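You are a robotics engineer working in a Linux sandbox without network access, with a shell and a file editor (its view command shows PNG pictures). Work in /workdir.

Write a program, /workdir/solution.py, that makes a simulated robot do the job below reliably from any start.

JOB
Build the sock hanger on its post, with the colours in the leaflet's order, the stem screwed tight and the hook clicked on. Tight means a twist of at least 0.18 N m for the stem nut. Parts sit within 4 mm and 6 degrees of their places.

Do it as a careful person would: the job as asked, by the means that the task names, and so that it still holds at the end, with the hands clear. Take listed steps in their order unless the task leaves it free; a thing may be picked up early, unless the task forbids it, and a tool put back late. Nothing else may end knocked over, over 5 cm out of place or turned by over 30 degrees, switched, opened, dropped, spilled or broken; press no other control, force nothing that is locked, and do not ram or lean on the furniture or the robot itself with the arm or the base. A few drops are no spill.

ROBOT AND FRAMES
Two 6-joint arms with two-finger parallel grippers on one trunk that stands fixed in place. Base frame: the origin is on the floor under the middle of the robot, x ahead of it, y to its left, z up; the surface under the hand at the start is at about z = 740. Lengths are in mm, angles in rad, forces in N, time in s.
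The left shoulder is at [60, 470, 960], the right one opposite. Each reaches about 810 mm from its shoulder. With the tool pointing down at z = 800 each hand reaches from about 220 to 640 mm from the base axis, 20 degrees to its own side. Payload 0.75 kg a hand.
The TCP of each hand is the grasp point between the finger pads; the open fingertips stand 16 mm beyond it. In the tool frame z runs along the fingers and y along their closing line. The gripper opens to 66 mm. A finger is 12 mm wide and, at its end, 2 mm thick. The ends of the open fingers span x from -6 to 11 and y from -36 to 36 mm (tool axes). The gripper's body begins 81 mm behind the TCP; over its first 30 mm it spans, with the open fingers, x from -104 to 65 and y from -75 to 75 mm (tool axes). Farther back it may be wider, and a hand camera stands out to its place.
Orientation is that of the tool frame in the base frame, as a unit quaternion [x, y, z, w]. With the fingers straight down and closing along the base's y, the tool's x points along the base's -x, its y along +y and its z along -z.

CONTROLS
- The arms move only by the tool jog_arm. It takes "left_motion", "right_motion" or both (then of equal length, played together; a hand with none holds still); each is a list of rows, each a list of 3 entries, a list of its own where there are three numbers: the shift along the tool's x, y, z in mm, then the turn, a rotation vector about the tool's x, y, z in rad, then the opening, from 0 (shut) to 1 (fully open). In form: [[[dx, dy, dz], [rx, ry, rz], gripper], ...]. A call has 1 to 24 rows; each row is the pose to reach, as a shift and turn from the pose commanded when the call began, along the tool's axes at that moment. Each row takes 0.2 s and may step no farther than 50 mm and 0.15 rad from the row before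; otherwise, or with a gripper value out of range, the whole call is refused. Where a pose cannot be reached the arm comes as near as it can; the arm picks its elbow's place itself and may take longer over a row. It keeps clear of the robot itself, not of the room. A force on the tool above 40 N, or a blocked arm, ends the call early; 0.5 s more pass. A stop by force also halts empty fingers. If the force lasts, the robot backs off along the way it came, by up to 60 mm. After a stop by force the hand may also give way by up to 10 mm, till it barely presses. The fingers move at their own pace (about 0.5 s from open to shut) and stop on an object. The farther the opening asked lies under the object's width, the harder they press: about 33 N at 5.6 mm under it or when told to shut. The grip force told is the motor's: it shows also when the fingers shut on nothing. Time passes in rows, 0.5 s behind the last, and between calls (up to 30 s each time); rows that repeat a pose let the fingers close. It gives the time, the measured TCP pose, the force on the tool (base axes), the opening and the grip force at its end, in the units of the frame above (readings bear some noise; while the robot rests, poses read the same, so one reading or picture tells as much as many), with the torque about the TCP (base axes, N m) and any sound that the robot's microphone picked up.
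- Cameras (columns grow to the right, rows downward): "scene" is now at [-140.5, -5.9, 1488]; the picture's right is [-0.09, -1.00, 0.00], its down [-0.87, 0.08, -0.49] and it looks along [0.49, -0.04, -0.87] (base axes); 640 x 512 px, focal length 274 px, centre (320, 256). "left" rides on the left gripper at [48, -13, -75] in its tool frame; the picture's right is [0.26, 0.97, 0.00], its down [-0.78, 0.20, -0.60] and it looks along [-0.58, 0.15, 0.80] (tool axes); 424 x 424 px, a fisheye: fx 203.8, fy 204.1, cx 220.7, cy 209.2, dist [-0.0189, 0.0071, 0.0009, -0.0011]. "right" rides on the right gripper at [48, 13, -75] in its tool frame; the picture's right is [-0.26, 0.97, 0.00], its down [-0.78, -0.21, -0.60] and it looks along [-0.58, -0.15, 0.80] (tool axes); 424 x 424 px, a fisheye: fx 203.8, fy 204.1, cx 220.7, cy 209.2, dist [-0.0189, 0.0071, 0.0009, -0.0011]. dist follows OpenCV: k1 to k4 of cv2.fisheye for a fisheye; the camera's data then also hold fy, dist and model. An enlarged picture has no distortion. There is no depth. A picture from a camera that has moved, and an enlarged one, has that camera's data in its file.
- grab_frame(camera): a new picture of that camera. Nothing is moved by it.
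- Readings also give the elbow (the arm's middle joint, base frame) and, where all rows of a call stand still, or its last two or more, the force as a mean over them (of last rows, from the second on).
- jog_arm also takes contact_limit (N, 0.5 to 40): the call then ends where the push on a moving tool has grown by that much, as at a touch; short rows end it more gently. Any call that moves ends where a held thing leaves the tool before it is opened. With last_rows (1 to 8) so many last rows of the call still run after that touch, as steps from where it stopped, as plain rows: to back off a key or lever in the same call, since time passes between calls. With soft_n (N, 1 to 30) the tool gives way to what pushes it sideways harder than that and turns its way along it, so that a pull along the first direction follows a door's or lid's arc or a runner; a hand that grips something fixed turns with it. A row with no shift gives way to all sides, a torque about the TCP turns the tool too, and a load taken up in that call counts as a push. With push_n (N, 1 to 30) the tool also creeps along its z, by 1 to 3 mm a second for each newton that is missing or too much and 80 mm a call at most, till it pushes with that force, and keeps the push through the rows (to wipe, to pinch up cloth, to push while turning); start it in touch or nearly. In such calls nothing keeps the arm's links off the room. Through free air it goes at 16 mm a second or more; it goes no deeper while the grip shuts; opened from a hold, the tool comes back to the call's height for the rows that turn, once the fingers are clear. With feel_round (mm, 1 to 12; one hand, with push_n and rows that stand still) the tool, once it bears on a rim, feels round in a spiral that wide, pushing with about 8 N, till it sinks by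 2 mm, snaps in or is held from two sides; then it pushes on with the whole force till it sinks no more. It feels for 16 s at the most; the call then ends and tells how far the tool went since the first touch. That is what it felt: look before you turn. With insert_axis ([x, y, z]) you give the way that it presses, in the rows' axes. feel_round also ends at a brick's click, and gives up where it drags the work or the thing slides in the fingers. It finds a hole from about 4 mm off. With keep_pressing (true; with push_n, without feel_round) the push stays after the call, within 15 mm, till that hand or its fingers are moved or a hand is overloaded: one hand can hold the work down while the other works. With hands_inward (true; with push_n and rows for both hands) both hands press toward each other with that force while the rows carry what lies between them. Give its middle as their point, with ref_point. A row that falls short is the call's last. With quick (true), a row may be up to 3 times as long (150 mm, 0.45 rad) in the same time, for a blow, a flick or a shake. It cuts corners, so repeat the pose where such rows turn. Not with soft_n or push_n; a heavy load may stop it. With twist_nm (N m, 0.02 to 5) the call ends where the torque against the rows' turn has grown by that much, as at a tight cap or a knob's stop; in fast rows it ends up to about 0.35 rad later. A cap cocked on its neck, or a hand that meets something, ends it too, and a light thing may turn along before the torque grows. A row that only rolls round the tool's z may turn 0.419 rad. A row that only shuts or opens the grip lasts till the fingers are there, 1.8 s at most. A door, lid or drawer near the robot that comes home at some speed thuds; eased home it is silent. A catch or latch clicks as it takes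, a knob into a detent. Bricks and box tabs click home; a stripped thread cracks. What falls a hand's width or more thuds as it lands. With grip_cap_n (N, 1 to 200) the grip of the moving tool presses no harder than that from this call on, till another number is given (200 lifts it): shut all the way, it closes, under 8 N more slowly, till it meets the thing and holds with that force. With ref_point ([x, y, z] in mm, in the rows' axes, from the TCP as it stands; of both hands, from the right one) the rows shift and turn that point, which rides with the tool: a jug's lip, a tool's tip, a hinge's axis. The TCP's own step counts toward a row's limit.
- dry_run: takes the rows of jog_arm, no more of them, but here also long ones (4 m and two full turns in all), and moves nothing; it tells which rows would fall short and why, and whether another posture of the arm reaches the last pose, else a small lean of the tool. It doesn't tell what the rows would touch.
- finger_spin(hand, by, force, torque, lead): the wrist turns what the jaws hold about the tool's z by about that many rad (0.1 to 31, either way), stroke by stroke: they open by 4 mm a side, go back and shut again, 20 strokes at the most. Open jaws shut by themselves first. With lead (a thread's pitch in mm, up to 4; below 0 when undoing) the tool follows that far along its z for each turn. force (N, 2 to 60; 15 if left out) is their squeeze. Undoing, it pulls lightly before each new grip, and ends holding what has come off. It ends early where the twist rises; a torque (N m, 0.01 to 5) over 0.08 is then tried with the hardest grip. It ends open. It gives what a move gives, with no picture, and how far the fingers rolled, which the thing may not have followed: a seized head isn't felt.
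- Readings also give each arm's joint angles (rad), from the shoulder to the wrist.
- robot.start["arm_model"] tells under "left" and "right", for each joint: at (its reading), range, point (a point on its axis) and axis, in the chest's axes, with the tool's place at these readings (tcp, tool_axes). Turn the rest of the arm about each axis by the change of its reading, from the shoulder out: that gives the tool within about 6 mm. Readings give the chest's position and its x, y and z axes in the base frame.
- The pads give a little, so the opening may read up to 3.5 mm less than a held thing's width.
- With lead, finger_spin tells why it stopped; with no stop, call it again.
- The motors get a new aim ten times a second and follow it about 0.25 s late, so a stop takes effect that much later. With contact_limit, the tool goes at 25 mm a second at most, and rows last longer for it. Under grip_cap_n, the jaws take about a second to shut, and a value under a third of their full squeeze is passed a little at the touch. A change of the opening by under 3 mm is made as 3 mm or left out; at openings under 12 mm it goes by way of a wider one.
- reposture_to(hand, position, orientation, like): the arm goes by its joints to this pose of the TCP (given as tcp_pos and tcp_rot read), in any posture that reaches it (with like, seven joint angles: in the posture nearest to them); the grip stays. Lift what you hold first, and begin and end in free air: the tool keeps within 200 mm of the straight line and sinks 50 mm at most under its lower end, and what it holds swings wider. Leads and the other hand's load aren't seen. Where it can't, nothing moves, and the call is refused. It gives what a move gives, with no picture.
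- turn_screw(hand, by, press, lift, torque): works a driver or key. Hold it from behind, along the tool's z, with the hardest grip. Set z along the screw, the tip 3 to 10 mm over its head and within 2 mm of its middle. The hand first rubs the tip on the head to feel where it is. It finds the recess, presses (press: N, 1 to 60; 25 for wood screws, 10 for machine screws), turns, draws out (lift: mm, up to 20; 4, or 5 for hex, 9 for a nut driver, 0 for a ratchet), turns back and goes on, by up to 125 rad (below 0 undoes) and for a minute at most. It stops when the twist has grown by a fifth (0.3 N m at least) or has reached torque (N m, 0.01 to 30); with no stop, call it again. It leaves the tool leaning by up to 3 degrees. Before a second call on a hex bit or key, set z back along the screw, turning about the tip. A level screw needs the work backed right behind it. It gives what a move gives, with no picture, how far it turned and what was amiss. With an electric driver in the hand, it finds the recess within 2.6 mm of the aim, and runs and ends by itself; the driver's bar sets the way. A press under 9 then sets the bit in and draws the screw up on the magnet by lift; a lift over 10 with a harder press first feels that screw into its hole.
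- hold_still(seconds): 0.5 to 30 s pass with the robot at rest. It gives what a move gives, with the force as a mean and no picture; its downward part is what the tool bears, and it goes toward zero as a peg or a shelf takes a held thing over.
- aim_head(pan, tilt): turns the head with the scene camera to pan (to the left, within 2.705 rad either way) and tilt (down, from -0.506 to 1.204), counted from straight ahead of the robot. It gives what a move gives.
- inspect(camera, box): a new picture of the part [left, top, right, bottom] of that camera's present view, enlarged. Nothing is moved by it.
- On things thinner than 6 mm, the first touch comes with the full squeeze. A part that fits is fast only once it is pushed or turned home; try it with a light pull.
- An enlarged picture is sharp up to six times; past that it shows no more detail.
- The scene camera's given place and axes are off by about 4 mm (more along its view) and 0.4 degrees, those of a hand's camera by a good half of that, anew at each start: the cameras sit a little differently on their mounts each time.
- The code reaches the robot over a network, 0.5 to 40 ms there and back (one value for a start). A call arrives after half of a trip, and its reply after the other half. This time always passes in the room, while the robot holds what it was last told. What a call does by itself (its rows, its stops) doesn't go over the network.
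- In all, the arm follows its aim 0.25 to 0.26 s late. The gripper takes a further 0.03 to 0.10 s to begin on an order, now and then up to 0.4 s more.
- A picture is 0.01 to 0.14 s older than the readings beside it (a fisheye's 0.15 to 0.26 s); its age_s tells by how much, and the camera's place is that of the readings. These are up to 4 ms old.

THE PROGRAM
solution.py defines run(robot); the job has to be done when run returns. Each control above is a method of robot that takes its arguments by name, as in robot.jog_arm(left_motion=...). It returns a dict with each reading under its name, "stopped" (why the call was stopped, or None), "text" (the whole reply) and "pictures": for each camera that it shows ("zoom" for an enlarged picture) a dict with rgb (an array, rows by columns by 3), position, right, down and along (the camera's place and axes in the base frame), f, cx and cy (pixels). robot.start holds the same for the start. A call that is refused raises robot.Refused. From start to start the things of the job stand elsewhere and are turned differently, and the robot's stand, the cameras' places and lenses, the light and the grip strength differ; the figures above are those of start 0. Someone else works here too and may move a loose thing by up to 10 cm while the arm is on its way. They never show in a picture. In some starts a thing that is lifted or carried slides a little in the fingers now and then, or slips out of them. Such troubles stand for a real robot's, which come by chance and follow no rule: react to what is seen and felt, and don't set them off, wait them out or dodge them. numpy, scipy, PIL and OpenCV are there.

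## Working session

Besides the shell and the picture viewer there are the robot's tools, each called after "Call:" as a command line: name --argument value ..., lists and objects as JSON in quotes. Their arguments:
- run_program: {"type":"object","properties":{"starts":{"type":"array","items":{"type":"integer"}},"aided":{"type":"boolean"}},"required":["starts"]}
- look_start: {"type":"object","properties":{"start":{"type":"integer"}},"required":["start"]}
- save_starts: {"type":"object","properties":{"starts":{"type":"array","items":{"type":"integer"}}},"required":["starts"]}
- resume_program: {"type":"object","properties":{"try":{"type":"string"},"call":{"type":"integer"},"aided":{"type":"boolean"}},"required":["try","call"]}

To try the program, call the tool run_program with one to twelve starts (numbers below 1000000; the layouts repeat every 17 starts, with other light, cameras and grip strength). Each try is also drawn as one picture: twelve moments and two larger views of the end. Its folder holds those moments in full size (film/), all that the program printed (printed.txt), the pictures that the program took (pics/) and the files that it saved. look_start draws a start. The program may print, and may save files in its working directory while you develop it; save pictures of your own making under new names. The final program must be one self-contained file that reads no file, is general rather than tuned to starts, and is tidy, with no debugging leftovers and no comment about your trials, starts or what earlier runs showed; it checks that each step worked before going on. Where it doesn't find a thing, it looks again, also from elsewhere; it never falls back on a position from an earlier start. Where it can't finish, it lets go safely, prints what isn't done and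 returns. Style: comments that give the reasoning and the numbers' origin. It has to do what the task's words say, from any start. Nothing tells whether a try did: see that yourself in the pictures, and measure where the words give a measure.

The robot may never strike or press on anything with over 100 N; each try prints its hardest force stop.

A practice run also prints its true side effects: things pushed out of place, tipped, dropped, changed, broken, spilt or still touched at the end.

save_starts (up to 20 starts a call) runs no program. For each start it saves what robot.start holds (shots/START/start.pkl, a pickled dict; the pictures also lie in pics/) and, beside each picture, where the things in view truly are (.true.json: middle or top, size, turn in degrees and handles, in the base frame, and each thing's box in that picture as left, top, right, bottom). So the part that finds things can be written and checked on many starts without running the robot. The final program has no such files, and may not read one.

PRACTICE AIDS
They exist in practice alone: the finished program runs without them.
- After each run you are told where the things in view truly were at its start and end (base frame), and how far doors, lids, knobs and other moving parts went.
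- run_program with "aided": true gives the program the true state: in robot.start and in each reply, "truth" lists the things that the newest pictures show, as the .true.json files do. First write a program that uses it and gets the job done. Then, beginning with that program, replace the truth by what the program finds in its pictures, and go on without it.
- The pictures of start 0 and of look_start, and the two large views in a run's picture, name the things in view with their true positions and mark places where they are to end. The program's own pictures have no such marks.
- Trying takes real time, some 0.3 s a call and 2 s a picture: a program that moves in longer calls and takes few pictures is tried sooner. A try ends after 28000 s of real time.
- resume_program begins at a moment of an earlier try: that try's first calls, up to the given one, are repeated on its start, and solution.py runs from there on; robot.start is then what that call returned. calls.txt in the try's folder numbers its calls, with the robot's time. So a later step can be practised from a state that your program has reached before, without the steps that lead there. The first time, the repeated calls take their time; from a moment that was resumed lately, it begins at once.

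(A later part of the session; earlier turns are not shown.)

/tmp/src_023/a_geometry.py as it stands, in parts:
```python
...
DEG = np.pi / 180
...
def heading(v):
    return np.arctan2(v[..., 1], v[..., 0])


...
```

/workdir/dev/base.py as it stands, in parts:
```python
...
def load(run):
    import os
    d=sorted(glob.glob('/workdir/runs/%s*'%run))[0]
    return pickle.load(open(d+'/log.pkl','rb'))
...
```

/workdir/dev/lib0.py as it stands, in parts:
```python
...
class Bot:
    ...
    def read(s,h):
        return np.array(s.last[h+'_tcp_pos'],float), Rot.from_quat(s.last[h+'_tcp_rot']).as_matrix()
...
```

```bash
cd /workdir; cat src/b_vision.py
```

```text
# ---------------------------------------------------------------------------
# Shapes: convex solids (for hiding and clearance) with the edges that a camera sees
# ---------------------------------------------------------------------------

CREASE, OUTLINE, HOLE = 0, 1, 2


class Shape:
    def __init__(self, colour, spacing=1.5, halo=1.0):
        self.colour, self.spacing = colour, spacing
        self.halo = halo                      # margin by which it hides what lies behind it
        self.solids = []                      # planes (normal, offset): inside is n.x <= offset
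        self.sharp = np.zeros((0, 9))         # point, tangent, way into a hole (zero if none)
        self.round = np.zeros((0, 7))         # axis point, axis, radius: outline depends on the view
        self.eased = np.zeros((0, 13))        # rounded edge: as round, with the two faces' normals
        self.corners = np.zeros((0, 3))
        self.hulls = []
        self.painted = None                   # how many of the solids have the colour, if not all
        # A glossy face seen at a glance (under this sine) mirrors the room: the colour ends where it begins.
        self.glance = self.top_glance = 0.2

    def _along(self, a, b):
        n = max(2, int(norm(b - a) / self.spacing))
        return a + np.outer(np.linspace(0, 1, n + 2)[1:-1], b - a), np.tile(unit(b - a), (n, 1))

    def line(self, a, b, into=(0, 0, 0)):
        P, T = self._along(np.asarray(a, float), np.asarray(b, float))
        self.sharp = np.vstack([self.sharp, np.c_[P, T, np.tile(into, (len(P), 1))]])
        return self

    def ring(self, r, z, frame=np.eye(4), hole=False):
        a = np.linspace(0, 2 * np.pi, max(12, int(2 * np.pi * r / self.spacing)), endpoint=False)
        out = np.c_[np.cos(a), np.sin(a), 0 * a]
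        R = frame[:3, :3].T
        rows = np.c_[apply(frame, r * out + z * EZ), np.cross(EZ, out) @ R, -out @ R * hole]
        self.sharp = np.vstack([self.sharp, rows])
        return self

    def solid(self, points):
        hull = ConvexHull(np.asarray(points, float))
        self.hulls.append(hull)
        self.solids.append(np.unique(hull.equations.round(5), axis=0) * [1, 1, 1, -1])
        self.corners = np.vstack([self.corners, hull.points])
        return self

    def prism(self, outline, z0, z1, frame=np.eye(4), edges="bts"):
        """A convex prism; edges names those to be seen: bottom, top, sides."""
        low, high = (apply(frame, np.c_[outline, np.full(len(outline), z)]) for z in (z0, z1))
        for i in range(len(low)):
            for key, a, b in (("b", low[i - 1], low[i]), ("t", high[i - 1], high[i]),
                              ("s", low[i], high[i])):
                if key in edges:
                    self.line(a, b)
        return self.solid(np.vstack([low, high]))

    def box(self, x, y, z, frame=np.eye(4), edges="bts"):
        outline = [(x[0], y[0]), (x[1], y[0]), (x[1], y[1]), (x[0], y[1])]
        return self.prism(outline, z[0], z[1], frame, edges)

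    def rounded_box(self, x, y, z, r, open_end=None):
        """A box with edges rounded by r; the face (axis, 0 or 1) named open_end has no edges."""
        ends = np.array([x, y, z], float) + [r, -r]
        points = []
        for index in itertools.product((0, 1), repeat=3):
            corner, normals = ends[(0, 1, 2), index], np.diag(2.0 * np.array(index) - 1)
            points += list(corner + r * normals)
            for k in range(3):
                faces = [(j, index[j]) for j in range(3) if j != k]
                if index[k] == 0 and open_end not in faces:
                    P, T = self._along(corner, corner + np.eye(3)[k] * (ends[k, 1] - ends[k, 0]))
                    rest = np.r_[r, normals[faces[0][0]], normals[faces[1][0]]]
                    self.eased = np.vstack([self.eased, np.c_[P, T, np.tile(rest, (len(P), 1))]])
        return self.solid(points)

    def rod(self, a, b, r):
        P, T = self._along(np.asarray(a, float), np.asarray(b, float))
        self.round = np.vstack([self.round, np.c_[P, T, np.full(len(P), r)]])
        return self

    def cylinder(self, r, z0, z1, frame=np.eye(4), edges="bts"):
        self.prism(polygon(20, r), z0, z1, frame, "")
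        for key, z in (("b", z0), ("t", z1)):
            if key in edges:
                self.ring(r, z, frame)
        if "s" in edges:
            self.rod(apply(frame, z0 * EZ), apply(frame, z1 * EZ), r)
        return self

    def skin(self):
        """Points on the surface, 3 mm apart near the origin and sparser farther out."""
        cloud = [self.corners]
        for hull in self.hulls:
            for a, b, c in hull.points[hull.simplices]:
                n = min(24, int(max(norm(b - a), norm(c - a), norm(c - b)) / 3) + 1)
                i, j = np.triu_indices(n + 1)
                cloud.append(a + np.outer(j / n, b - a) + np.outer(i / n, c - b))
        cloud = np.vstack(cloud)
        cell = 3 * 2 ** np.floor(np.log2(1 + np.linalg.norm(cloud, axis=1, keepdims=True) / 25))
        first = np.unique(np.c_[np.floor(cloud / cell), cell], axis=0, return_index=True)[1]
        return np.vstack([cloud[first], self.corners[::max(1, len(self.corners) // 100)]])

    def distance(self, P, most):
        """How far the points (a column each) lie outside the shape at least; most for those far from it."""
        far = np.full(P.shape[1], most, np.float32)
        for hull, planes in zip(self.hulls, self.solids):
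            low, high = np.float32([hull.min_bound, hull.max_bound])[..., None]
            boxed = np.sqrt((np.maximum(np.maximum(low - P, P - high), 0) ** 2).sum(0))
            near = np.nonzero(boxed < far)[0]
            outside = (np.float32(planes[:, :3]) @ P[:, near] - np.float32(planes[:, 3:])).max(0)
            far[near] = np.minimum(far[near], np.where(boxed[near] > 0, np.maximum(outside, boxed[near]), outside))
        return far

    def blocks(self, eye, P, grow=0.0, beyond=False):
        """Which sight lines from eye to the points (or on past them) meet the shape."""
        hit = np.zeros(len(P), bool)
        for planes in self.solids:
            room = planes[:, 3] + grow - planes[:, :3] @ eye
            rate = (P - eye) @ planes[:, :3].T
            t = room / np.where(np.abs(rate) < 1e-9, 1e-9, rate)
            enter = np.where(rate <= -1e-9, t, 0).max(1)
            leave = np.where(rate > -1e-9, t, np.inf).min(1)
            # A camera is not hidden by its own housing.
            hit |= (enter < (leave if beyond else np.minimum(leave, 1))) & (room.min() < 0)
        return hit

    def edges(self, eye):
        """Edge points seen from eye: place, way across the edge (outward), and kind."""
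        C, A, r = self.round[:, :3], self.round[:, 3:6], self.round[:, 6:]
        to_eye = eye - C - A * ((eye - C) * A).sum(1, keepdims=True)
        k = np.minimum(r / np.maximum(np.linalg.norm(to_eye, axis=1, keepdims=True), 1e-6), 0.9)
        near, side = C + r * k * unit(to_eye), r * np.sqrt(1 - k * k) * np.cross(A, unit(to_eye))
        faces = self.eased[:, 7:].reshape(-1, 2, 3)
        facing = (faces * unit(eye - self.eased[:, None, :3])).sum(2, keepdims=True)
        coloured = facing > np.where(faces[..., 2:] > 0, self.top_glance, self.glance)
        E, faces, facing, coloured = (rows[coloured.any((1, 2))] for rows in (self.eased, faces, facing, coloured))
        share = np.where(facing.prod(1, keepdims=True) < 0, np.abs(facing[:, ::-1]), 1)
        P = np.vstack([self.sharp[:, :3], near + side, near - side,
                       E[:, :3] + E[:, 6:7] * unit((faces * share).sum(1))])
        tangent = np.vstack([self.sharp[:, 3:6], A, A, E[:, 3:6]])
        into, mirror = np.zeros((2, len(P), 3))
        into[:len(self.sharp)] = self.sharp[:, 6:]
        mirror[len(P) - len(E):] = (faces * ((facing > 0) & ~coloured)).sum(1)
        across = np.cross(tangent, unit(P - eye))
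        seen = ~self.blocks(eye, P, -0.15) & (np.linalg.norm(across, axis=1) > 0.1)
        P, across, into, mirror = P[seen], unit(across[seen]), into[seen], mirror[seen]
        ahead, behind = (self.blocks(eye, P + s * across, beyond=True) for s in (0.7, -0.7))
        kind = np.where(into.any(1), HOLE, np.where((ahead != behind) | mirror.any(1), OUTLINE, CREASE))
        turn = np.where((into - mirror).any(1), (across * (into - mirror)).sum(1) > 0, ahead)
        return P, np.where(turn[:, None], -across, across), kind


def polygon(n, r, start=0.0):
    a = start + np.arange(n) * 2 * np.pi / n
    return r * np.c_[np.cos(a), np.sin(a)]


# ---------------------------------------------------------------------------
# Pictures
# ---------------------------------------------------------------------------

# Chroma (ln R/G, ln B/G) is left alone by shading, while sheen and overexposure pale it. So
# each colour is a line from pale to deep, sampled from pictures in many lights.
CHROMA = {"blue": [(-0.03, 0.17), (-0.52, 0.42), (-1.0, 0.65)],
          "teal": [(-0.28, -0.06), (-1.6, 0.0)],
          "green": [(-0.15, -0.3), (-0.55, -0.58), (-0.9, -0.9)],
          "yellow": [(0.02, -0.52), (0.1, -0.85), (0.24, -1.2), (0.2, -2.0)],
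          "pink": [(0.22, 0.06), (0.5, 0.22), (0.85, 0.15)],
          "white": [(-0.02, 0.02), (0.09, -0.14)],
          "wood": [(0.06, -0.28), (0.25, -0.38), (0.48, -0.66)],
          "brick": [(0.36, -0.24), (0.7, -0.35)]}
CHROMA_STEP, CHROMA_ZERO = 0.02, 100


def chroma_tables():
    """For each colour, its share of every chroma: the nearer its line, the larger."""
    grid = (np.stack(np.meshgrid(*[np.arange(160)] * 2), -1) - CHROMA_ZERO) * CHROMA_STEP
    pull = {}
    for name, line in CHROMA.items():
        line, far = np.array(line), []
        for a, b in zip(line, line[1:]):
            t = np.clip((grid - a) @ (b - a) / ((b - a) @ (b - a)), 0, 1)
            far.append(((grid - a - t[..., None] * (b - a)) ** 2).sum(2))
        pull[name] = 1 / (np.min(far, 0) + 0.04 ** 2) ** 2
    return {name: (p / sum(pull.values())).astype(np.float32) for name, p in pull.items()}


CHROMA_TABLES = chroma_tables()


class View:
    """A distortion-free picture; camera is its pose (right, down, along) in the frame in use."""

    def __init__(self, picture):
        self.rgb = np.asarray(picture["rgb"], np.float32)
        self.f = float(picture["f"])
        self.centre = np.array([picture["cx"], picture["cy"]], float) - 0.5
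        axes = np.array([picture[k] for k in ("right", "down", "along")], float).T
        self.camera = pose(Rotation.from_matrix(axes).as_matrix(), picture["position"])
        self.size = np.array(self.rgb.shape[1::-1])
        self.smooth = cv2.GaussianBlur(self.rgb, (0, 0), 0.9)
        self.hiders = []                      # the gripper that carries the camera
        self._likeness = {}

    def project(self, P):
        Q = apply(inv(self.camera), P)
        return self.f * Q[..., :2] / np.maximum(Q[..., 2:], 1e-3) + self.centre

    def on_level(self, uv, z):
        """Where the pixels' sight lines meet the level z."""
        flat = (np.asarray(uv, float) - self.centre) / self.f
        way = np.concatenate([flat, np.ones_like(flat[..., :1])], -1) @ self.camera[:3, :3].T
        return self.camera[:3, 3] + way * (z - self.camera[2, 3]) / way[..., 2:]

    def inside(self, uv, margin=3):
        return ((uv >= margin) & (uv < self.size - 1 - margin)).all(-1)

    def covered(self, things):
        """Per pixel, 1 where one of these (shape, pose) shows."""
        mask = np.zeros(self.rgb.shape[:2], np.float32)
        for shape, T in things + self.hiders:
            for hull in shape.hulls:
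                P = apply(T, hull.points)
                if apply(inv(self.camera), P)[:, 2].min() > 10:
                    cv2.fillConvexPoly(mask, cv2.convexHull(self.project(P).round().astype(np.int32)), 1)
        return mask

    def likeness(self, colour):
        """Per pixel, 0 to 1: how much it looks like that colour."""
        if colour not in self._likeness:
            L = np.log(self.smooth + 6)
            dark = 1 / (1 + (self.smooth.max(2) / 75) ** 8)
            table = CHROMA_TABLES[{"red wood": "wood", "black": "white"}.get(colour, colour)]
            like = sample(table, (L[..., ::2] - L[..., 1:2]) / CHROMA_STEP + CHROMA_ZERO)
            if colour in ("white", "black"):              # neither has a chroma
                like = like * (1 - dark) if colour == "white" else dark
            if colour == "red wood" and like.max() > 0.5:  # its ln R/B is 0.23 above the table's
                red = L[..., 0] - L[..., 2]
                like *= np.clip((red - np.median(red[like > 0.5]) - 0.06) / 0.12, 0, 1)
            self._likeness[colour] = like.astype(np.float32)
        return self._likeness[colour]


def sample(image, uv):
    uv = uv.astype(np.float32)
    return cv2.remap(image, uv[..., 0], uv[..., 1], cv2.INTER_LINEAR, borderMode=cv2.BORDER_REPLICATE)


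# ---------------------------------------------------------------------------
# Fitting a shape's edges to pictures
# ---------------------------------------------------------------------------

class Trace:
    """The shape's visible edge points in one view, and the picture's edges across each of them."""

    def __init__(self, shape, T, view, hiders):
        eye = view.camera[:3, 3]
        P, across, kind = shape.edges(apply(inv(T), eye))
        W = apply(T, P)
        keep = view.inside(view.project(W)) & (apply(inv(view.camera), W)[:, 2] > 15)
        for other, at in list(hiders) + view.hiders:
            keep &= ~other.blocks(apply(inv(at), eye), apply(inv(at), W), other.halo)
        self.view, self.colour = view, shape.colour
        self.P, self.kind, W, across = P[keep], kind[keep], W[keep], across[keep] @ T[:3, :3].T
        self.uv = view.project(W)
        along = unit(view.project(W + 0.1 * unit(np.cross(across, W - eye))) - self.uv)
        self.normal = along[:, ::-1] * [1, -1]
        self.normal *= np.sign(((view.project(W + 0.1 * across) - self.uv) * self.normal).sum(1))[:, None]
        self.along = along
        # Blur and sheen make an outline swell or shrink: by this many pixels, likely within 0.25 mm.
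        self.swell, self.swell_size = 0.0, 0.25 * view.f / max(norm(T[:3, 3] - eye), 1)

    def search(self, reach):
        """Find the colour steps within reach pixels, each with a weight for how well it suits."""
        s = np.arange(-reach - 4, reach + 5)
        line = self.uv[:, None] + s[:, None] * self.normal[:, None]
        rgb = sum(sample(self.view.smooth, line + k * self.along[:, None]) for k in (-2, 0, 2)) / 3
        step = (rgb[:, 2:] - rgb[:, :-2]) / 2
        strength = np.linalg.norm(step, axis=2)
        before, at, after = strength[:, 2:-4], strength[:, 3:-3], strength[:, 4:-2]
        peak = (at >= before) & (at > after)
        self.offset = s[4:-4] + 0.5 * (before - after) / np.minimum(before - 2 * at + after, -1e-6) * peak
        contrast = at / (np.linalg.norm(rgb[:, 4:-4], axis=2) + 30)
        like = sample(self.view.likeness(self.colour), line)
        inner, outer = like[:, 1:-7], like[:, 7:-1]
        kind = self.kind[:, None]
        suits = np.where(kind == OUTLINE, inner * (1 - 0.8 * outer),
                         np.where(kind == HOLE, outer * (step[:, 3:-3].sum(2) > 0), 0.6 * inner * outer))
        full = np.where(kind == CREASE, 0.012, 0.025)     # contrast per pixel of a clear edge
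        self.weight = peak * suits * contrast ** 2 / (contrast ** 2 + full ** 2)

    def residuals(self, T, sigma, centre):
        """Per point: how far its edge lies off, how sure that is, and the effect of a nudge of T."""
        camera = self.view.camera
        W = apply(T, self.P)
        Q = apply(inv(camera), W)
        moved = ((self.view.project(W) - self.uv) * self.normal).sum(1)
        off = self.offset - (moved + self.swell * (self.kind == OUTLINE))[:, None]
        w = self.weight * np.exp(-0.5 * (off / sigma) ** 2)
        total = w.sum(1)
        slope = np.c_[self.normal, -(self.normal * Q[:, :2]).sum(1) / Q[:, 2]] * self.view.f / Q[:, 2:]
        slope = slope @ camera[:3, :3].T
        return ((w * off).sum(1) / (total + 1e-9), total / (total + 0.2),
                np.c_[slope, np.cross(W - centre, slope)])

    def best_shifts(self, reach, count):
        """The picture shifts, up to reach pixels, that lay the most edge points on fitting edges."""
        k = 3                                             # a third of the size is fine enough here
        small = lambda image: cv2.resize(image, None, fx=1 / k, fy=1 / k, interpolation=cv2.INTER_AREA)
        like = small(self.view.likeness(self.colour))
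        light = np.log(small(self.view.smooth).mean(2) + 10)
        n = int(reach / k) + 1
        slopes = [[np.pad(g, n + 1) for g in np.gradient(cv2.GaussianBlur(image, (0, 0), 1.0))[::-1]]
                  for image in (like, light)]
        like = np.pad(cv2.dilate(like, np.ones((3, 3))), n + 1)
        score = np.zeros((2 * n + 1, 2 * n + 1))
        for (u, v), (nu, nv), kind in zip(((self.uv - 1) / k).round().astype(int) + 1, self.normal, self.kind):
            part = np.s_[v:v + 2 * n + 1, u:u + 2 * n + 1]
            gu, gv = slopes[int(kind != OUTLINE)]
            rise = gu[part] * nu + gv[part] * nv
            if kind == OUTLINE:
                score += np.clip(-rise / 0.15, -0.3, 1)
            elif kind == HOLE:
                score += np.clip(rise / 0.10, -0.3, 1) * like[part]
            else:
                score += 0.2 * np.clip(np.abs(rise) / 0.03, 0, 1) * like[part]
        v, u = np.nonzero(score == cv2.dilate(score, np.ones((5, 5))))
        order = np.argsort(-score[v, u])[:count]
        return [k * np.array([u[i] - n, v[i] - n], float) for i in order]


def spread(mm, deg, T=np.eye(4), centre=None):
    """The covariance of a nudge about a centre, from standard deviations along and about T's axes."""
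    B = np.kron(np.eye(2), T[:3, :3])
    if centre is not None:
        B[:3, 3:] = np.cross(B[3:, 3:].T, centre - T[:3, 3]).T
    return B @ np.diag(np.r_[np.broadcast_to(mm, 3), np.broadcast_to(deg, 3) * DEG] ** 2.0) @ B.T


def adjust(bodies, hiders, views, covs, centre, start=None, sigmas=(8, 4, 2, 1.2)):
    """Find the nudges about a centre that lay the bodies' edges on the pictures' edges.

    There is one unknown nudge for each covariance in covs. Bodies and hiders are (shape, pose,
    mix) and views (view, mix), where mix tells which of the nudges move that thing. The window
    in which edges count narrows from round to round. Returns the nudges and, by body and
    view, the share of the edge points that fit and their number.
    """
    n, prior = len(covs), np.linalg.inv(block_diag(*covs))
    x = np.zeros((n, 6)) if start is None else np.array(start, float)
    for sigma in sigmas:
        traces = []
        for v, (view, riding) in enumerate(views):
            things = [(shape, nudged(T, np.subtract(mix, riding) @ x, centre)) for shape, T, mix in bodies + hiders]
            for b, (shape, T, mix) in enumerate(bodies):
                trace = Trace(*things[b], view, things[:b] + things[b + 1:])
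                if len(trace.P) > 5:
                    trace.search(int(3 * sigma) + 2)
                    traces.append((b, v, trace, T, np.subtract(mix, riding)))
        shares, counts = np.zeros((2, len(bodies), len(views)))
        for _ in range(5):
            # Each trace's swell is one more unknown.
            H = block_diag(prior, np.diag([trace.swell_size ** -2 for _, _, trace, _, _ in traces]))
            g = -H @ np.r_[x.ravel(), [trace.swell for _, _, trace, _, _ in traces]]
            for k, (b, v, trace, T, mix) in enumerate(traces):
                off, sure, J = trace.residuals(nudged(T, mix @ x, centre), sigma, centre)
                outline = trace.kind == OUTLINE
                J = np.c_[np.kron(mix[None], J), np.outer(outline, np.eye(len(traces))[k])]
                # Errors along an edge go together: a view counts as some 40 independent points.
                w = sure * min(1.0, 40 / len(off)) / (0.5 * sigma) ** 2
                H += J.T @ (J * w[:, None])
                g += J.T @ (w * off)
                counts[b, v] = (trace.kind != CREASE).sum()
                shares[b, v] = sure[trace.kind != CREASE].sum() / (counts[b, v] + 5)
            step = np.linalg.solve(H, g)
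            x = x + step[:6 * n].reshape(n, 6)
            for (_, _, trace, _, _), change in zip(traces, step[6 * n:]):
                trace.swell = np.clip(trace.swell + change, -2.5 * trace.swell_size, 2.5 * trace.swell_size)
    return x, shares, counts


class Fit:
    """A fitted pose, the share of its edge points that lie on picture edges, and their number."""

    def __init__(self, T, score, points):
        self.T, self.score, self.points = T, score, points


def refine(shape, guess, cov, views, hiders=(), start=np.zeros(6), sigmas=(8, 4, 2, 1.2)):
    """Fit one shape to pictures; cov is how unsure the guess is.

    The first camera is taken as known, and the others to 0.4 mm and 0.15 degrees against it.
    """
    mixes = np.eye(len(views))
    x, shares, counts = adjust([(shape, guess, mixes[0])], [(s, T, 0 * mixes[0]) for s, T in hiders],
                               list(zip(views, mixes * (1 - mixes[0]))), [cov] + [spread(0.4, 0.15)] * (len(views) - 1),
                               guess[:3, 3], np.outer(mixes[0], start), sigmas)
    return Fit(nudged(guess, x[0]), float((shares * counts).sum() / max(counts.sum(), 1)), int(counts.sum()))


def locate(shape, guess, cov, views, hiders=(), reach=0.0, tries=3, sigmas=(8, 4, 2, 1.2)):
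    """Like refine, but first looks up to reach mm round the guess in the first view."""
    view, starts = views[0], [np.zeros(6)]
    trace = Trace(shape, guess, view, hiders)
    if reach and len(trace.P) > 5:
        per_px = apply(inv(view.camera) @ guess, trace.P.mean(0))[2] / view.f
        # Each shift in the picture is made by the likeliest nudge that gives it.
        across = np.c_[view.camera[:3, :2].T, np.zeros((2, 3))]
        gain = cov @ across.T @ np.linalg.inv(across @ cov @ across.T)
        starts += [gain @ s * per_px for s in trace.best_shifts(reach / per_px, tries)]
    return max((refine(shape, guess, cov, views, hiders, start, sigmas) for start in starts),
               key=lambda fit: fit.score * min(1.0, fit.points / max(1, 0.5 * len(trace.P))) ** 0.5)


def search(shape, rests, views, hiders, area, count=3):
    """Fits of a shape that lies somewhere in an area (x and y ranges), the best first.

    rests are the ways it can lie: (pose, turns about the vertical). For each, the pictures are
    laid flat at its height and matched with its outline from above, at 2 mm a pixel.
    """
    grid = np.stack(np.meshgrid(*[np.arange(*ends, 2.0) for ends in area]), -1)
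    likes = [view.likeness(shape.colour) * (1 - view.covered(hiders)) for view in views]
    hulls, fits = shape.hulls[:shape.painted], []
    for rest, turns in rests:
        body = apply(rest, np.vstack([hull.points for hull in hulls]))
        middle = (body.min(0) + body.max(0)) / 2
        points = np.dstack([grid, np.full(grid.shape[:2], middle[2])])
        plan = np.max([sample(like, view.project(points)) * view.inside(view.project(points))
                       for view, like in zip(views, likes)], 0)
        n = int(np.linalg.norm((body - middle)[:, :2], axis=1).max() / 2) + 8
        poses, matches = [rot_z(turn) @ shift(*-middle[:2]) @ rest for turn in turns], []
        for T in poses:
            inner = np.zeros((2 * n + 1, 2 * n + 1), np.uint8)
            for hull in hulls:
                corners = (apply(T, hull.points)[:, :2] / 2 + n).round().astype(np.int32)
                cv2.fillConvexPoly(inner, cv2.convexHull(corners), 1)
            band = cv2.dilate(inner, np.ones((13, 13))) - cv2.dilate(inner, np.ones((5, 5)))
            matches.append(cv2.filter2D(plan, -1, inner / inner.sum() - 0.8 * band / band.sum(),
                                        borderType=cv2.BORDER_CONSTANT))
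        matches = np.array(matches)
        for _ in range(count):
            k, v, u = np.unravel_index(matches.argmax(), matches.shape)
            if matches[k, v, u] < 0.25:
                break
            # Near this place, only the same thing turned well away is worth another try.
            alike = np.abs(wrap(np.array(turns) - turns[k])) < 50 * DEG
            matches[alike, max(v - n // 2, 0):v + n // 2, max(u - n // 2, 0):u + n // 2] = 0
            guess = shift(*grid[v, u]) @ poses[k]
            view = min(views, key=lambda w: np.abs(w.project(points[v, u]) / w.size - 0.5).max())
            cov = spread([8, 8, 1.5], [1.5, 1.5, 8], shift(*points[v, u]), guess[:3, 3])
            fits.append(locate(shape, guess, cov, [view], hiders, 12, 1, (6, 3, 2, 1.2)))
    return sorted(fits, key=lambda fit: -fit.score)
```

```bash
cd /workdir; cat dev/spy.py dev/off.py dev/base.py dev/resume.py dev/shows.py dev/showm.py dev/k1.py; ls runs/024_start217 runs/024_start217/film
```

```text
# ---- development logging ----
import pickle, traceback
np.set_printoptions(precision=2, suppress=True, linewidth=200)
LOG = []
def note(tag, **k): LOG.append(dict(tag=tag, **k))
def pack(v):
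    d = {k: x for k, x in v.__dict__.items() if k not in ('smooth', '_likeness', 'hiders')}
    d['own'] = [(WORLD[0].hands[int(norm(WORLD[0].hands[1].at - T) < 1e-6)].width, T) for _, T in v.hiders]
    d['rgb'] = v.rgb.astype(np.uint8)
    return d
def fmt(d): return '%s mm %s deg' % (np.round(d[:3], 2), np.round(d[3:] / DEG, 2))
def save(): pickle.dump(LOG, open('log.pkl', 'wb'))
WORLD = []
SAY = open('say.txt', 'w', 1)
def say(*a): print('%4.0f' % WORLD[0].link.reply['time_s'], *a, file=SAY)
def gname(g):
    z = g.T[:3, 2]; p = apply(g.T, [3, 0, 10]); return '[%.0f,%.0f/%+.0f%s]' % (p[0], p[2], np.arctan2(z[0], -z[2]) / DEG, 't' if g.T[0, 0] < 0 else 'o')
class Counted:
    """Counts the robot's calls, so that a try can be resumed."""
    def __init__(s, robot, start=None, n=0): s.robot, s.start, s.Refused, s.n = robot, start or robot.start, robot.Refused, n
    def __getattr__(s, name):
        def call(**k):
            r = getattr(s.robot, name)(**k); s.n += 1
            if name not in ('inspect', 'grab_frame'): s.last = s.n
            return r
        return call
HAND_KEYS = ('errors', 'fix', 'lead', 'command', 'opening', 'seat', 'mount')
def snap(W, label, **more):
    R = W.link.robot
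    start = {k: v for k, v in R.start.items() if k not in ('pictures', 'text', 'truth')}
    start['pictures'] = {c: {**p, 'rgb': np.shape(p['rgb'])} for c, p in R.start['pictures'].items()}
    note('snap', label=label, call=R.n, start=start, head_fix=W.head_fix, more=more, time=W.link.reply['time_s'],
         heard=W.link.heard, things=[(t.name, t.T, t.held, t.mounted, t.lay, t.plan and t.plan.spot) for t in W.things],
         hands=[({k: np.copy(getattr(h, k)) if getattr(h, k) is not None else None for k in HAND_KEYS}, h.load and W.things.index(h.load), h.grasp and dict(h.grasp.__dict__)) for h in W.hands])
    save()
def restore(robot, S):
    start = dict(S['start']); start['pictures'] = {c: {**p, 'rgb': np.zeros(p['rgb'], np.uint8)} for c, p in start['pictures'].items()}
    W = World(Counted(robot, start, S['call'])); WORLD.append(W); W.head_fix = S['head_fix']
    W.link.heard = S.get('heard', '')
    for t, row in zip(W.things, S['things']):
        assert t.name == row[0]
        t.T, t.held, t.mounted = row[1:4]
        if len(row) > 4: t.lay, t.plan = row[4], Plan(0, None, None, row[5])
    for h, (d, load, grasp) in zip(W.hands, S['hands']):
        h.__dict__.update(d); h.opening = float(h.opening); h.load = load and W.things[load]; h.grasp = grasp and Grasp(**grasp)
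    W.link.call('hold_still', seconds=0.5)
    return W
# offline restore of a snapshot, with the kinematic stand-in
exec(open('/workdir/dev/kin.py').read())
def offline(run,label,k=-1):
    L=load(run); S=[e for e in L if e['tag']=='snap' and e['label']==label][k]
    class R:
        class Refused(Exception): pass
    R.start=dict(S['start']); R.start['pictures']={c:{**p,'rgb':np.zeros(p['rgb'],np.uint8)} for c,p in R.start['pictures'].items()}
    W=World(R); W.head_fix=S['head_fix']
    for t,row in zip(W.things,S['things']): t.T,t.held,t.mounted=row[1:4]
    for h,(d,ld,g) in zip(W.hands,S['hands']):
        h.__dict__.update(d); h.opening=float(h.opening); h.load=ld and W.things[ld]; h.grasp=g and Grasp(**g)
        if h.command is not None: _put(h,inverse(h.side,h.command))
    return W
import glob, pickle, json, sys, time
for _f in sorted(glob.glob('/workdir/src/[a-y]_*.py')): exec(compile(open(_f).read(),_f,'exec'))
np.set_printoptions(precision=2, suppress=True, linewidth=200)
def draw(view, items, hiders=(), sc=1):
    im=view.rgb.astype(np.uint8)[:,:,::-1].copy()
    if sc!=1: im=cv2.resize(im,None,fx=sc,fy=sc,interpolation=cv2.INTER_CUBIC)
    for shape,T in items:
        t=Trace(shape,T,view,hiders)
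        for (u,v),k in zip((t.uv+0.5)*sc-0.5,t.kind):
            cv2.circle(im,(int(u*16),int(v*16)),12,[(255,0,0),(0,0,255),(0,255,0)][k],-1,cv2.LINE_AA,4)
    return im
def sheet(ims,cols,out='/workdir/pics/m.png',sc=1):
    ims=[cv2.resize(i,None,fx=sc,fy=sc,interpolation=cv2.INTER_AREA) for i in ims] if sc!=1 else ims
    H=max(i.shape[0] for i in ims);W=max(i.shape[1] for i in ims); rows=(len(ims)+cols-1)//cols
    g=np.zeros((rows*H,cols*W,3),np.uint8)
    for k,i in enumerate(ims): g[k//cols*H:k//cols*H+i.shape[0],k%cols*W:k%cols*W+i.shape[1]]=i
    cv2.imwrite(out,g)
def label(im,t):
    cv2.putText(im,t,(3,16),0,0.55,(0,0,0),3); cv2.putText(im,t,(3,16),0,0.55,(0,255,255),1); return im
def reading(r,h): return pose(Rotation.from_quat(r[h+'_tcp_rot']).as_matrix(), r[h+'_tcp_pos'])
def fmt(d): return '%s mm %s deg'%(np.round(d[:3],2),np.round(d[3:]/DEG,2))
def measure(make, x0, data, iters=4, sigma=1.5, hiders=None):
    """data: list of [views, T]; shape parameters x and poses are fitted together"""
    x=np.array(x0,float)
    for it in range(iters):
        S=make(x); A=np.eye(len(x))*1e-2; b=np.zeros(len(x))
        for n,d in enumerate(data):
            hd=hiders[n] if hiders else ()
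            f=refine(S,d[1],d[0],d[1],d[2] if len(d)>2 else spread(10,10),hd,sigmas=(4,2,sigma)); d[1]=f.T
            Js=[];Gs=[];es=[];ws=[]
            for v in d[0]:
                t=Trace(S,f.T,v,hd)
                if len(t.P)<5: continue
                t.search(10); off,sure,J=t.residuals(f.T,sigma*(2 if it<iters-2 else 1))
                G=np.zeros((len(off),len(x)))
                for k in range(len(x)):
                    y=x.copy(); y[k]+=0.01
                    P2=make(y).edges(apply(inv(f.T),v.camera[:3,3]))[0] if False else CACHE(make,y).edges(apply(inv(f.T),v.camera[:3,3]))[0]
                    from scipy.spatial import cKDTree
                    dd,ii=cKDTree(P2).query(t.P); dP=(P2[ii]-t.P)/0.01; dP[dd>0.05]=0
                    G[:,k]=((dP@f.T[:3,:3].T)*J[:,:3]).sum(1)
                Js.append(J);Gs.append(G);es.append(off);ws.append(sure)
            J=np.vstack(Js);G=np.vstack(Gs);e=np.concatenate(es);w=np.concatenate(ws)[:,None]
            Hp=np.linalg.inv(J.T@(J*w)+np.linalg.inv(d[2] if len(d)>2 else spread(10,10)))
            A+=G.T@(G*w)-G.T@(J*w)@Hp@J.T@(G*w); b+=G.T@(w[:,0]*e)-G.T@(J*w)@Hp@J.T@(w[:,0]*e)
        x+=np.linalg.solve(A,b)
    print('x',x,'sd',np.sqrt(np.diag(np.linalg.inv(A))))
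    return x
_c={}
def CACHE(make,y):
    k=(id(make),tuple(y))
    if k not in _c: _c[k]=make(y)
    return _c[k]
def unpack(d):
    v=View.__new__(View); v.__dict__.update(d); v.rgb=d['rgb'].astype(np.float32); v.smooth=cv2.GaussianBlur(v.rgb,(0,0),0.9); v._likeness={}; v.hiders=[(gripper_shape(round(w)),T) for w,T in d.get('own',[])]; return v
def load(run):
    import os
    d=sorted(glob.glob('/workdir/runs/%s*'%run))[0]
    return pickle.load(open(d+'/log.pkl','rb'))
def scatter(series,W=420,H=330,title=''):
    im=np.full((H,W,3),255,np.uint8); A=np.vstack([np.c_[x,y] for x,y,c in series if len(x)]); lo,hi=A.min(0),A.max(0); lo,hi=lo-(hi-lo)*.05-1e-6,hi+(hi-lo)*.05+1e-6
    P=lambda x,y:(int((x-lo[0])/(hi[0]-lo[0])*W),int(H-(y-lo[1])/(hi[1]-lo[1])*H))
    for k in(0,1):
        st=10**np.floor(np.log10((hi[k]-lo[k])/3)); st*=5 if (hi[k]-lo[k])/st>20 else 2 if (hi[k]-lo[k])/st>10 else 1
        for t in np.arange(np.ceil(lo[k]/st),hi[k]/st)*st:
            a,b=(P(t,lo[1]),P(t,hi[1])) if k==0 else (P(lo[0],t),P(hi[0],t))
            cv2.line(im,a,b,(120,)*3 if abs(t)<1e-9 else (220,)*3); cv2.putText(im,'%g'%t,(a[0]+1,a[1]-2),0,.38,(0,0,0))
    for x,y,c in series:
        for a,b in zip(x,y): cv2.circle(im,P(a,b),3,c,-1)
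    cv2.putText(im,title,(40,14),0,.5,(0,0,0)); cv2.rectangle(im,(0,0),(W-1,H-1),(0,0,0)); return im

def note(*a,**k): pass
def pack(v): return None
def say(*a): pass
# resume.py RUN LABEL experiment.py : build with the snapshot embedded as STATE
import sys, glob, pickle, base64, zlib, subprocess
d = sorted(glob.glob('/workdir/runs/%s*' % sys.argv[1]))[0]
snaps = [e for e in pickle.load(open(d + '/log.pkl', 'rb')) if e['tag'] == 'snap']
print([(e['label'], e['call'], round(e['time'])) for e in snaps])
S = [e for e in snaps if e['label'] == sys.argv[2]][-1]
open('/tmp/state.py', 'w').write("\nimport base64, zlib\nSTATE = pickle.loads(zlib.decompress(base64.b64decode(%r)))\n" % base64.b64encode(zlib.compress(pickle.dumps(S))))
subprocess.run(['python3', '/workdir/dev/build.py', '/workdir/dev/spy.py', '/tmp/state.py', sys.argv[3]], check=True)
print('try', d.split('/')[-1], 'call', S['call']); print(''.join(open(d + '/calls.txt').readlines()[max(0, S['call'] - 2):S['call'] + 1]))
exec(open('/workdir/dev/showm.py').read().split("if __name__")[0])
# shows.py run idx [scale cols]: sight views with fitted edges
L=load(sys.argv[1]); E=[(i,e) for i,e in enumerate(L) if e['tag']=='sight']; print(len(E)); ims=[]
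for i,e in (eval('E[%s]'%sys.argv[2]) if ':' in sys.argv[2] else [E[int(k)] for k in sys.argv[2].split(',')]):
    v=unpack(e['view']); ims.append(label(draw(v,[(shape_of(e['name']),e['T'])],sc=1.5),str(i))); print(i,e['name'],e['T'][:3,3],e['guess'][:3,3])
sheet(ims,int(sys.argv[4]) if len(sys.argv)>4 else 2,sc=float(sys.argv[3]) if len(sys.argv)>3 else 1)
exec(open('/workdir/dev/base.py').read())
# showm.py run slice [scale cols]: measure views with the fitted edges
def shape_of(n): return ARMS[n.split()[0]] if 'peg arm' in n else {'hub':HUB,'disc':DISC,'stem nut':NUT,'hook':HOOK,'post':POST,'rack':RACK,'board':BOARD,'leaflet':LEAFLET,'furniture':FURNITURE}[n]
if __name__=='__main__':
  L=load(sys.argv[1]); E=[(i,e) for i,e in enumerate(L) if e['tag']=='measure']; print(len(E)); ims=[]
  for i,e in (eval('E[%s]'%sys.argv[2]) if ':' in sys.argv[2] else [E[int(k)] for k in sys.argv[2].split(',')]):
    v=unpack(e['view']); x=e['x']; c=e['centre']; ride=x[e['k']]
    items=[(shape_of(e['name']),nudged(e['part'],x[0]*e.get('held',1)+x[2]-ride,c))]+[(shape_of(n),nudged(T,-ride,c)) for n,T in e['things'] if n in e['refs']]
    hid=[(gripper_shape(round(e['widths'][0])),nudged(e['own'],x[0]-ride,c)),(gripper_shape(round(e['widths'][1])),nudged(e['mate'],x[1]-ride,c))]+[(shape_of(n),nudged(T,-ride,c)) for n,T in e['things'][1:] if T is not None and n not in e['refs']]
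    im=v.rgb.astype(np.uint8)[:,:,::-1].copy(); im=cv2.resize(im,None,fx=1.5,fy=1.5,interpolation=cv2.INTER_CUBIC)
    for b,(S,T) in enumerate(items):
        t=Trace(S,T,v,hid+items[:b]+items[b+1:])
        for (u,w),k in zip((t.uv+0.5)*1.5-0.5,t.kind): cv2.circle(im,(int(u*16),int(w*16)),12,[(255,0,0),(0,0,255),(0,255,0)][k],-1,cv2.LINE_AA,4)
    ims.append(label(im,str(i)))
  sheet(ims,int(sys.argv[4]) if len(sys.argv)>4 else 2,sc=float(sys.argv[3]) if len(sys.argv)>3 else 1)
exec(open('/workdir/dev/kin.py').read())
VERBOSE=len(sys.argv)>2
for n in eval(sys.argv[1]):
    W=surveyed(n); t=time.time(); ROWS[0]=0; done=[]
    try:
        build(W,done); withdraw(W)
        print(n,'ok rows',ROWS[0],'%.0fs'%(time.time()-t),flush=True)
    except Trouble as e: print(n,'TROUBLE',e,len(done),'%.0fs'%(time.time()-t),flush=True)
runs/024_start217:
calls.txt
film
film.png
log.pkl
pics
printed.txt
say.txt
solution.py

runs/024_start217/film:
00_0s.png
01_21s.png
02_64s.png
03_90s.png
04_136s.png
05_175s.png
06_255s.png
07_318s.png
08_446s.png
09_559s.png
10_734s.png
11_809s.png
```

```bash
cd /workdir; cat runs/024_start217/printed.txt; sed -n 1,70p runs/024_start217/say.txt | cut -c1-220; cat dev/kin.py
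```

```text
Trying again, since the blue peg arm is not all the way down.
Trying again, since the blue peg arm is not all the way down.
Trying again, since the blue peg arm is not all the way down.
Trying again, since the blue peg arm is not all the way down.
Trying again, since the blue peg arm is not all the way down.
Giving up, since the blue peg arm is not all the way down.
Not done: blue peg arm, green peg arm, yellow peg arm, pink peg arm, blue peg arm, green peg arm, yellow peg arm, pink peg arm, disc, stem nut, hook
   8 tips left 0.77 [ 2.99 -1.28 -2.84] mm [ 0.06 -0.04 -0.14] deg
  18 cal left 0.81 [-11.29  -3.63  -2.53] mm [ 0.23 -0.41 -1.48] deg
  21 cal left 0.79 [-3.1   0.41 -1.64] mm [ 0.05  0.41 -0.17] deg
  25 cal left 0.79 [ 2.11 -0.41  2.55] mm [ 0.28  0.4  -0.13] deg
  28 cal left 0.80 [-0.35 -0.2   0.04] mm [-0.19  0.08  0.02] deg
  30 cal left 0.80 [-1.1  -2.21  0.75] mm [-0.51  0.33 -0.23] deg
  34 tips right 0.74 [ 2.12  3.5  -2.86] mm [ 0.01 -0.04 -0.02] deg
  38 cal right 0.79 [ 2.08  0.63 -4.29] mm [-1.42  0.96 -0.47] deg
  42 cal right 0.79 [ 1.08 -1.4   0.45] mm [ 0.17 -0.24 -0.29] deg
  46 cal right 0.78 [-1.51  0.02 -0.43] mm [-0.28  0.05  0.42] deg
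  50 cal right 0.77 [-0.69 -0.02 -0.1 ] mm [-0.05 -0.01 -0.12] deg
  52 cal right 0.77 [ 0.32 -0.05 -0.55] mm [-0.13 -0.03 -0.01] deg
  56 plan stem nut right [3,32/+80o] 3.1 [ 651.67 -482.46]
  66 sight stem nut 2 0.68 [-1.41 -2.48 -1.09] mm [-0.87 -0.68  0.35] deg
  72 close right width 26.0 [-0.3  -0.86  1.03] mm [ 0.31 -0.07  0.04] deg
  84 plan blue peg arm left [3,9/+0t] 1.0 
  90 sight blue peg arm 2 0.70 [-13.54  -3.93  -5.8 ] mm [10.04 -2.49 -0.75] deg
  90 plan blue peg arm left [3,9/+0t] 1.0 
  94 sight blue peg arm 2 0.64 [ 3.14  1.61 -3.  ] mm [-0.37 -0.99 -0.17] deg
 101 close left width 11.2 [0.29 0.59 1.03] mm [-0.22  0.12 -0.05] deg
 103 way 4 [0.79 0.99 1.12 1.19 1.28 1.51 1.59]
 107 watch 15 15
 118 measure [0.64 0.79 0.81 0.69] [217 126 410 389] tool [ 0.72  0.65 -0.48] mm [ 0.68 -1.    0.03] deg part [-0.62 -2.28  1.85] mm [ 0.2  -0.55  0.66] deg
 125 measure [0.68 0.78 0.8  0.69] [285 125 400 365] tool [ 0.14  0.01 -0.11] mm [-0.23  0.06 -0.01] deg part [-0.95 -0.24 -0.08] mm [ 0.15  0.02 -0.13] deg
 136   deep [-0.04 -2.71 21.85] mm [-0.9   0.49  0.29] deg
 137 measure [0.75 0.7  0.81 0.69] [278 110 381 345] tool [-0.21 -0.53  0.8 ] mm [0.15 0.14 0.16] deg part [ 0.28  0.56 -0.52] mm [0.28 0.09 0.16] deg
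 140 way 12 [0.8  1.   1.11 1.22 1.29 1.54 1.6 ]
 151 watch 0 15
 161 measure [0.75 0.78 0.81 0.69] [141 129 398 394] tool [ 1.32 -0.32  0.73] mm [ 0.83 -0.72  0.43] deg part [-0.1   0.21  0.38] mm [-0.14 -0.44 -0.42] deg
 167 measure [0.75 0.79 0.8  0.66] [143 125 394 367] tool [-0.08  0.28  0.08] mm [ 0.07 -0.1   0.04] deg part [-0.03 -0.32 -0.15] mm [-0.24  0.09 -0.09] deg
 173 measure [0.78 0.77 0.81 0.67] [286 121 391 354] tool [ 0.03 -0.05 -0.2 ] mm [-0.18 -0.21  0.04] deg part [0.48 0.08 0.34] mm [ 0.58 -0.17  0.37] deg
 179 measure [0.74 0.75 0.8  0.67] [105 125 385 362] tool [-0.31  0.11  0.01] mm [0.11 0.15 0.03] deg part [-0.26 -0.08 -0.13] mm [-0.48  0.09 -0.89] deg
 192   deep [ 1.34  1.17 14.14] mm [-0.15  0.13 -0.17] deg
 193 measure [0.78 0.79 0.8  0.65] [259 102 373 325] tool [ 1.12 -1.02 -1.65] mm [ 1.87  2.01 -0.39] deg part [ 0.19 -0.35  0.36] mm [0.2  0.45 1.16] deg
 202 measure [0.75 0.79 0.8  0.67] [133 138 387 332] tool [-1.37  0.73  1.42] mm [-2.14 -1.24  0.69] deg part [-0.54  0.72  8.21] mm [-8.07 -6.14 -0.83] deg
 202   seated blue peg arm True [ 2.33  1.28 18.09] mm [-6.15  8.08 -0.62] deg
 214 watch 0 15
 223 measure [0.7  0.78 0.81 0.62] [ 61 142 387 343] tool [ 0.62 -0.22  0.29] mm [ 0.59 -0.81  0.95] deg part [-0.04  0.31  0.18] mm [-0.4  -1.11 -0.29] deg
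 235 measure [0.75 0.77 0.8  0.62] [ 51 130 388 345] tool [ 0.32  0.37 -0.44] mm [-0.49  0.76  0.41] deg part [ 1.64  0.32 -9.6 ] mm [11.55  1.29  0.92] deg
 235   seated blue peg arm True [-0.74 -0.23  8.81] mm [-5.86 -3.08 -0.87] deg
 248 watch 0 15
 256 measure [0.67 0.78 0.8  0.61] [ 50 138 388 353] tool [ 0.83  0.2  -1.12] mm [-0.19  0.11  1.13] deg part [-0.01 -0.   -0.18] mm [0.31 0.83 0.42] deg
 264 measure [0.73 0.77 0.81 0.59] [ 53 142 390 355] tool [-0.66 -0.04  0.38] mm [-0.07 -0.75  0.52] deg part [ 0.08 -0.15 -0.52] mm [ 1.03  2.77 -0.88] deg
 264   seated blue peg arm True [-1.1  -0.82  8.06] mm [-2.28 -4.37 -1.56] deg
 276 watch 0 15
 284 measure [0.64 0.71 0.8  0.59] [ 44  84 384 354] tool [-0.1   0.44 -0.6 ] mm [ 0.14 -1.07  1.69] deg part [-0.39  0.18 -0.  ] mm [0.29 0.88 0.73] deg
 293 measure [0.7  0.7  0.8  0.57] [ 44 128 388 353] tool [0.34 0.08 0.02] mm [-0.54 -0.24 -0.12] deg part [-0.38 -0.23  0.36] mm [0.09 1.86 0.24] deg
 293   seated blue peg arm True [-1.19 -0.46  8.4 ] mm [ 0.51 -4.75 -0.74] deg
 293 TROUBLE the blue peg arm is not all the way down 
 313 measure [0.79 0.   0.74 0.  ] [201   0 290   0] tool [ 4.61 -2.52  7.33] mm [-0.83 -0.43  1.26] deg part [ 0.37  0.26 -0.91] mm [ 0.35 -0.43 -0.16] deg
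 313   seated blue peg arm False [-1.19 -0.46  8.4 ] mm [ 0.51 -4.75 -0.74] deg
 320 watch 15 15
 328 measure [0.71 0.64 0.71 0.59] [105 101 178 352] tool [-1.5   0.55 -0.5 ] mm [ 0.06 -0.18  1.67] deg part [-0.12  0.67 -0.64] mm [1.43 0.15 0.02] deg
 338 measure [0.77 0.64 0.72 0.61] [108 141 215 352] tool [-0.24 -0.24 -0.21] mm [-0.49  0.1  -0.13] deg part [0.09 0.06 0.89] mm [-1.57  0.02 -0.14] deg
 338   seated blue peg arm True [-0.45 -0.45  8.62] mm [ 0.67 -4.61 -0.87] deg
 348 watch 15 15
 356 measure [0.72 0.67 0.7  0.61] [101 112 150 358] tool [-0.97  0.43 -0.7 ] mm [-0.31  0.32  1.35] deg part [ 0.55 -0.51 -1.27] mm [-0.22 -0.16 -0.25] deg
 366 measure [0.72 0.7  0.73 0.6 ] [110 120 195 359] tool [-0.48  0.08 -0.43] mm [-0.4  -0.01 -0.1 ] deg part [-0.08  0.02 -0.32] mm [-0.2   0.29  0.  ] deg
 366   seated blue peg arm True [-0.91 -0.9   7.03] mm [ 0.79 -4.19 -1.12] deg
 376 watch 15 15
 384 measure [0.72 0.63 0.7  0.61] [100 100 150 360] tool [-1.05  0.93 -0.71] mm [-0.61  0.25  1.31] deg part [0.08 0.05 0.12] mm [-0.1  -0.33  0.11] deg
 396 measure [0.74 0.64 0.73 0.62] [108 141 200 355] tool [-0.71 -0.1  -0.44] mm [-0.44 -0.17 -0.01] deg part [-0.46  0.54  0.75] mm [-0.05  0.34  0.14] deg
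 396   seated blue peg arm True [-0.28 -0.54  7.9 ] mm [ 0.8  -4.04 -0.87] deg
 396 TROUBLE the blue peg arm is not all the way down 
 416 measure [0.8  0.   0.74 0.  ] [200   0 282   0] tool [ 4.59 -1.89  6.31] mm [-1.56 -0.41  0.99] deg part [ 0.24  0.19 -0.93] mm [ 0.39 -0.54  0.22] deg
 416   seated blue peg arm False [-0.28 -0.54  7.9 ] mm [ 0.8  -4.04 -0.87] deg
 423 watch 15 15
 431 measure [0.73 0.66 0.71 0.61] [106 103 164 359] tool [-1.06  0.99 -1.28] mm [-0.58  0.51  1.2 ] deg part [ 0.32 -0.46 -1.55] mm [1.48 0.51 0.08] deg
 440 measure [0.76 0.62 0.72 0.6 ] [108 126 188 353] tool [-0.54 -0.23  0.01] mm [-0.01 -0.28 -0.03] deg part [-0.26  0.01  0.81] mm [-1.59 -0.24 -0.15] deg
 440   seated blue peg arm True [-0.77 -0.62  7.17] mm [ 1.07 -3.93 -0.96] deg
exec(open('/workdir/dev/fake.py').read())
# kinematic stand-in: moves succeed exactly, cameras confirm the belief
VERBOSE=False; ROWS=[0]
def say(*a):
    if VERBOSE: print('   ',*a)
def _put(h,q):
    r=h.link.reply=dict(h.link.reply); T=forward(h.side,q); r[h.name+'_joint angles']=np.insert(q,2,0); r[h.name+'_tcp_pos']=T[:3,3]; r[h.name+'_tcp_rot']=Rotation.from_matrix(T[:3,:3]).as_quat()
    r[h.name+'_grip_width']=h.opening if h.opening>0 else getattr(h,'on',0)
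def _follow(h,path,**o):
    path=np.array(path); ROWS[0]+=len(path)+4
    if joint_room(path).min()<-0.12: print('      ROOM',h.name,joint_room(path).min(),path[joint_room(path).argmin()])
    _put(h,path[-1])
Hand.follow=_follow
Hand.play=lambda h,aims,**o:_follow(h,aims)
Hand.leading=lambda h,path:(path,0)
Hand.settle=lambda h,T,*a:_put(h,h.joints_for(T))
def _grip(h,o): h.opening=o; _put(h,h.joints)
Hand.grip=_grip
Hand.look=lambda h,*a:None
def locate(shape,T,*a,**k): return Fit(T,0.8,100)
def measure(world,hand,thing,seat):
    if thing is not hand.load and hand.opening==0 and thing in world.arms: thing.T=seat.T@rot_y(DROOP); say('poked by',hand.name)
    if thing is world.hook and thing is not hand.load: HK.append(1); world.link.heard='snap'*(len(HK)>1); thing.T=shift(z=-height(seat,thing.T))@thing.T
    return True
_close=close_on
def close_on(hand,thing,T,grasp): hand.on=grasp.width-1; r=_close(hand,thing,T,grasp); hand.on=0 if r is None else hand.on; return r

HK=[]
def snap(*a,**k): pass
Link.call=lambda s,*a,**k:s.reply
Hand.shut_on=lambda h,w:True
Hand.bear=lambda *a:None
Hand.relax=lambda h:None
SN=[0]
def stroke(hand,tools,steps):
    SN[0]+=1; drive(hand,hand.joints_for(tools[1:]))
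    if SN[0]==1: print('    stroke',hand.name,len(tools),'lean %.0f'%(angle_between(tools[0][:3,2],-EZ)/DEG))
    for k in range(steps): yield float(SN[0]>6)
def survey(W):
    SN[0]=0; HK.clear()
    for h in W.hands: W.park(h)
    return [('blue', 90*DEG), ('green', 135*DEG), ('yellow', 0.0), ('pink', 45*DEG)]
```

```bash
cd /workdir; python3 dev/shows.py 024_start217 0:6 0.6 3
```

```text
6
13 stem nut [ 562.26 -136.17  753.14] [ 563.67 -133.69  754.23]
14 stem nut [ 562.26 -136.17  753.14] [ 563.67 -133.69  754.23]
15 blue peg arm [382.7  192.78 811.15] [396.23 196.71 816.94]
16 blue peg arm [382.7  192.78 811.15] [396.23 196.71 816.94]
17 blue peg arm [385.84 194.38 808.15] [382.7  192.78 811.15]
18 blue peg arm [385.84 194.38 808.15] [382.7  192.78 811.15]
```

```bash
cd /workdir; python3 dev/shows.py 024_start217 2:6 0.8 2; cp pics/m.png pics/m1.png; python3 - <<'E'
exec(open('/workdir/dev/base.py').read())
L=load('024_start217'); S=[e for e in L if e['tag']=='snap'][0]
for r in S['things']:
    if r[1] is not None: print(r[0], r[1][:3,3], '%.0f'%(heading(r[1][:3,0])/DEG))
print(S['head_fix'][:3,3])
E
ls runs/024_start217/pics | head -20; ls shots; ls shots/13
```

```text
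6
15 blue peg arm [382.7  192.78 811.15] [396.23 196.71 816.94]
16 blue peg arm [382.7  192.78 811.15] [396.23 196.71 816.94]
17 blue peg arm [385.84 194.38 808.15] [382.7  192.78 811.15]
18 blue peg arm [385.84 194.38 808.15] [382.7  192.78 811.15]
furniture [0. 0. 0.] 0
hub [483.68  53.23 824.28] -0
blue peg arm [396.23 196.71 816.94] 22
green peg arm [ 314.51 -191.42  809.43] -8
yellow peg arm [352.31 274.18 808.76] 22
pink peg arm [403.08 151.42 808.44] 22
blue peg arm [ 320.67 -147.55  809.49] -8
green peg arm [369.15 233.07 808.79] 23
yellow peg arm [ 307.67 -235.26  809.21] -8
pink peg arm [ 301.09 -278.93  809.19] -8
disc [650.32 179.81 739.93] -0
stem nut [ 563.67 -133.69  754.23] -53
hook [ 707.98 -332.33  749.64] -113
post [483.68  53.23 824.28] -0
leaflet [731.72  33.88 751.71] -4
rack [ 314.51 -191.42  809.43] -8
rack [352.31 274.18 808.76] 22
rack [403.08 151.42 808.44] 22
rack [ 320.67 -147.55  809.49] -8
rack [369.15 233.07 808.79] 23
rack [ 307.67 -235.26  809.21] -8
rack [ 301.09 -278.93  809.19] -8
board [ 571.47 -259.23  740.27] 0
[-7.78  1.09  0.  ]
000_left.json
000_left.png
000_right.json
000_right.png
000_scene.json
000_scene.png
006_zoom.json
006_zoom.png
007_zoom.json
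007_zoom.png
008_zoom.json
008_zoom.png
009_scene.json
009_scene.png
010_zoom.json
010_zoom.png
011_zoom.json
011_zoom.png
014_zoom.json
014_zoom.png
0
1
10
11
12
13
14
15
16
17
18
19
2
20
21
22
23
24
25
26
27
28
29
3
30
31
32
33
4
5
6
7
8
9
pics
start.pkl
```

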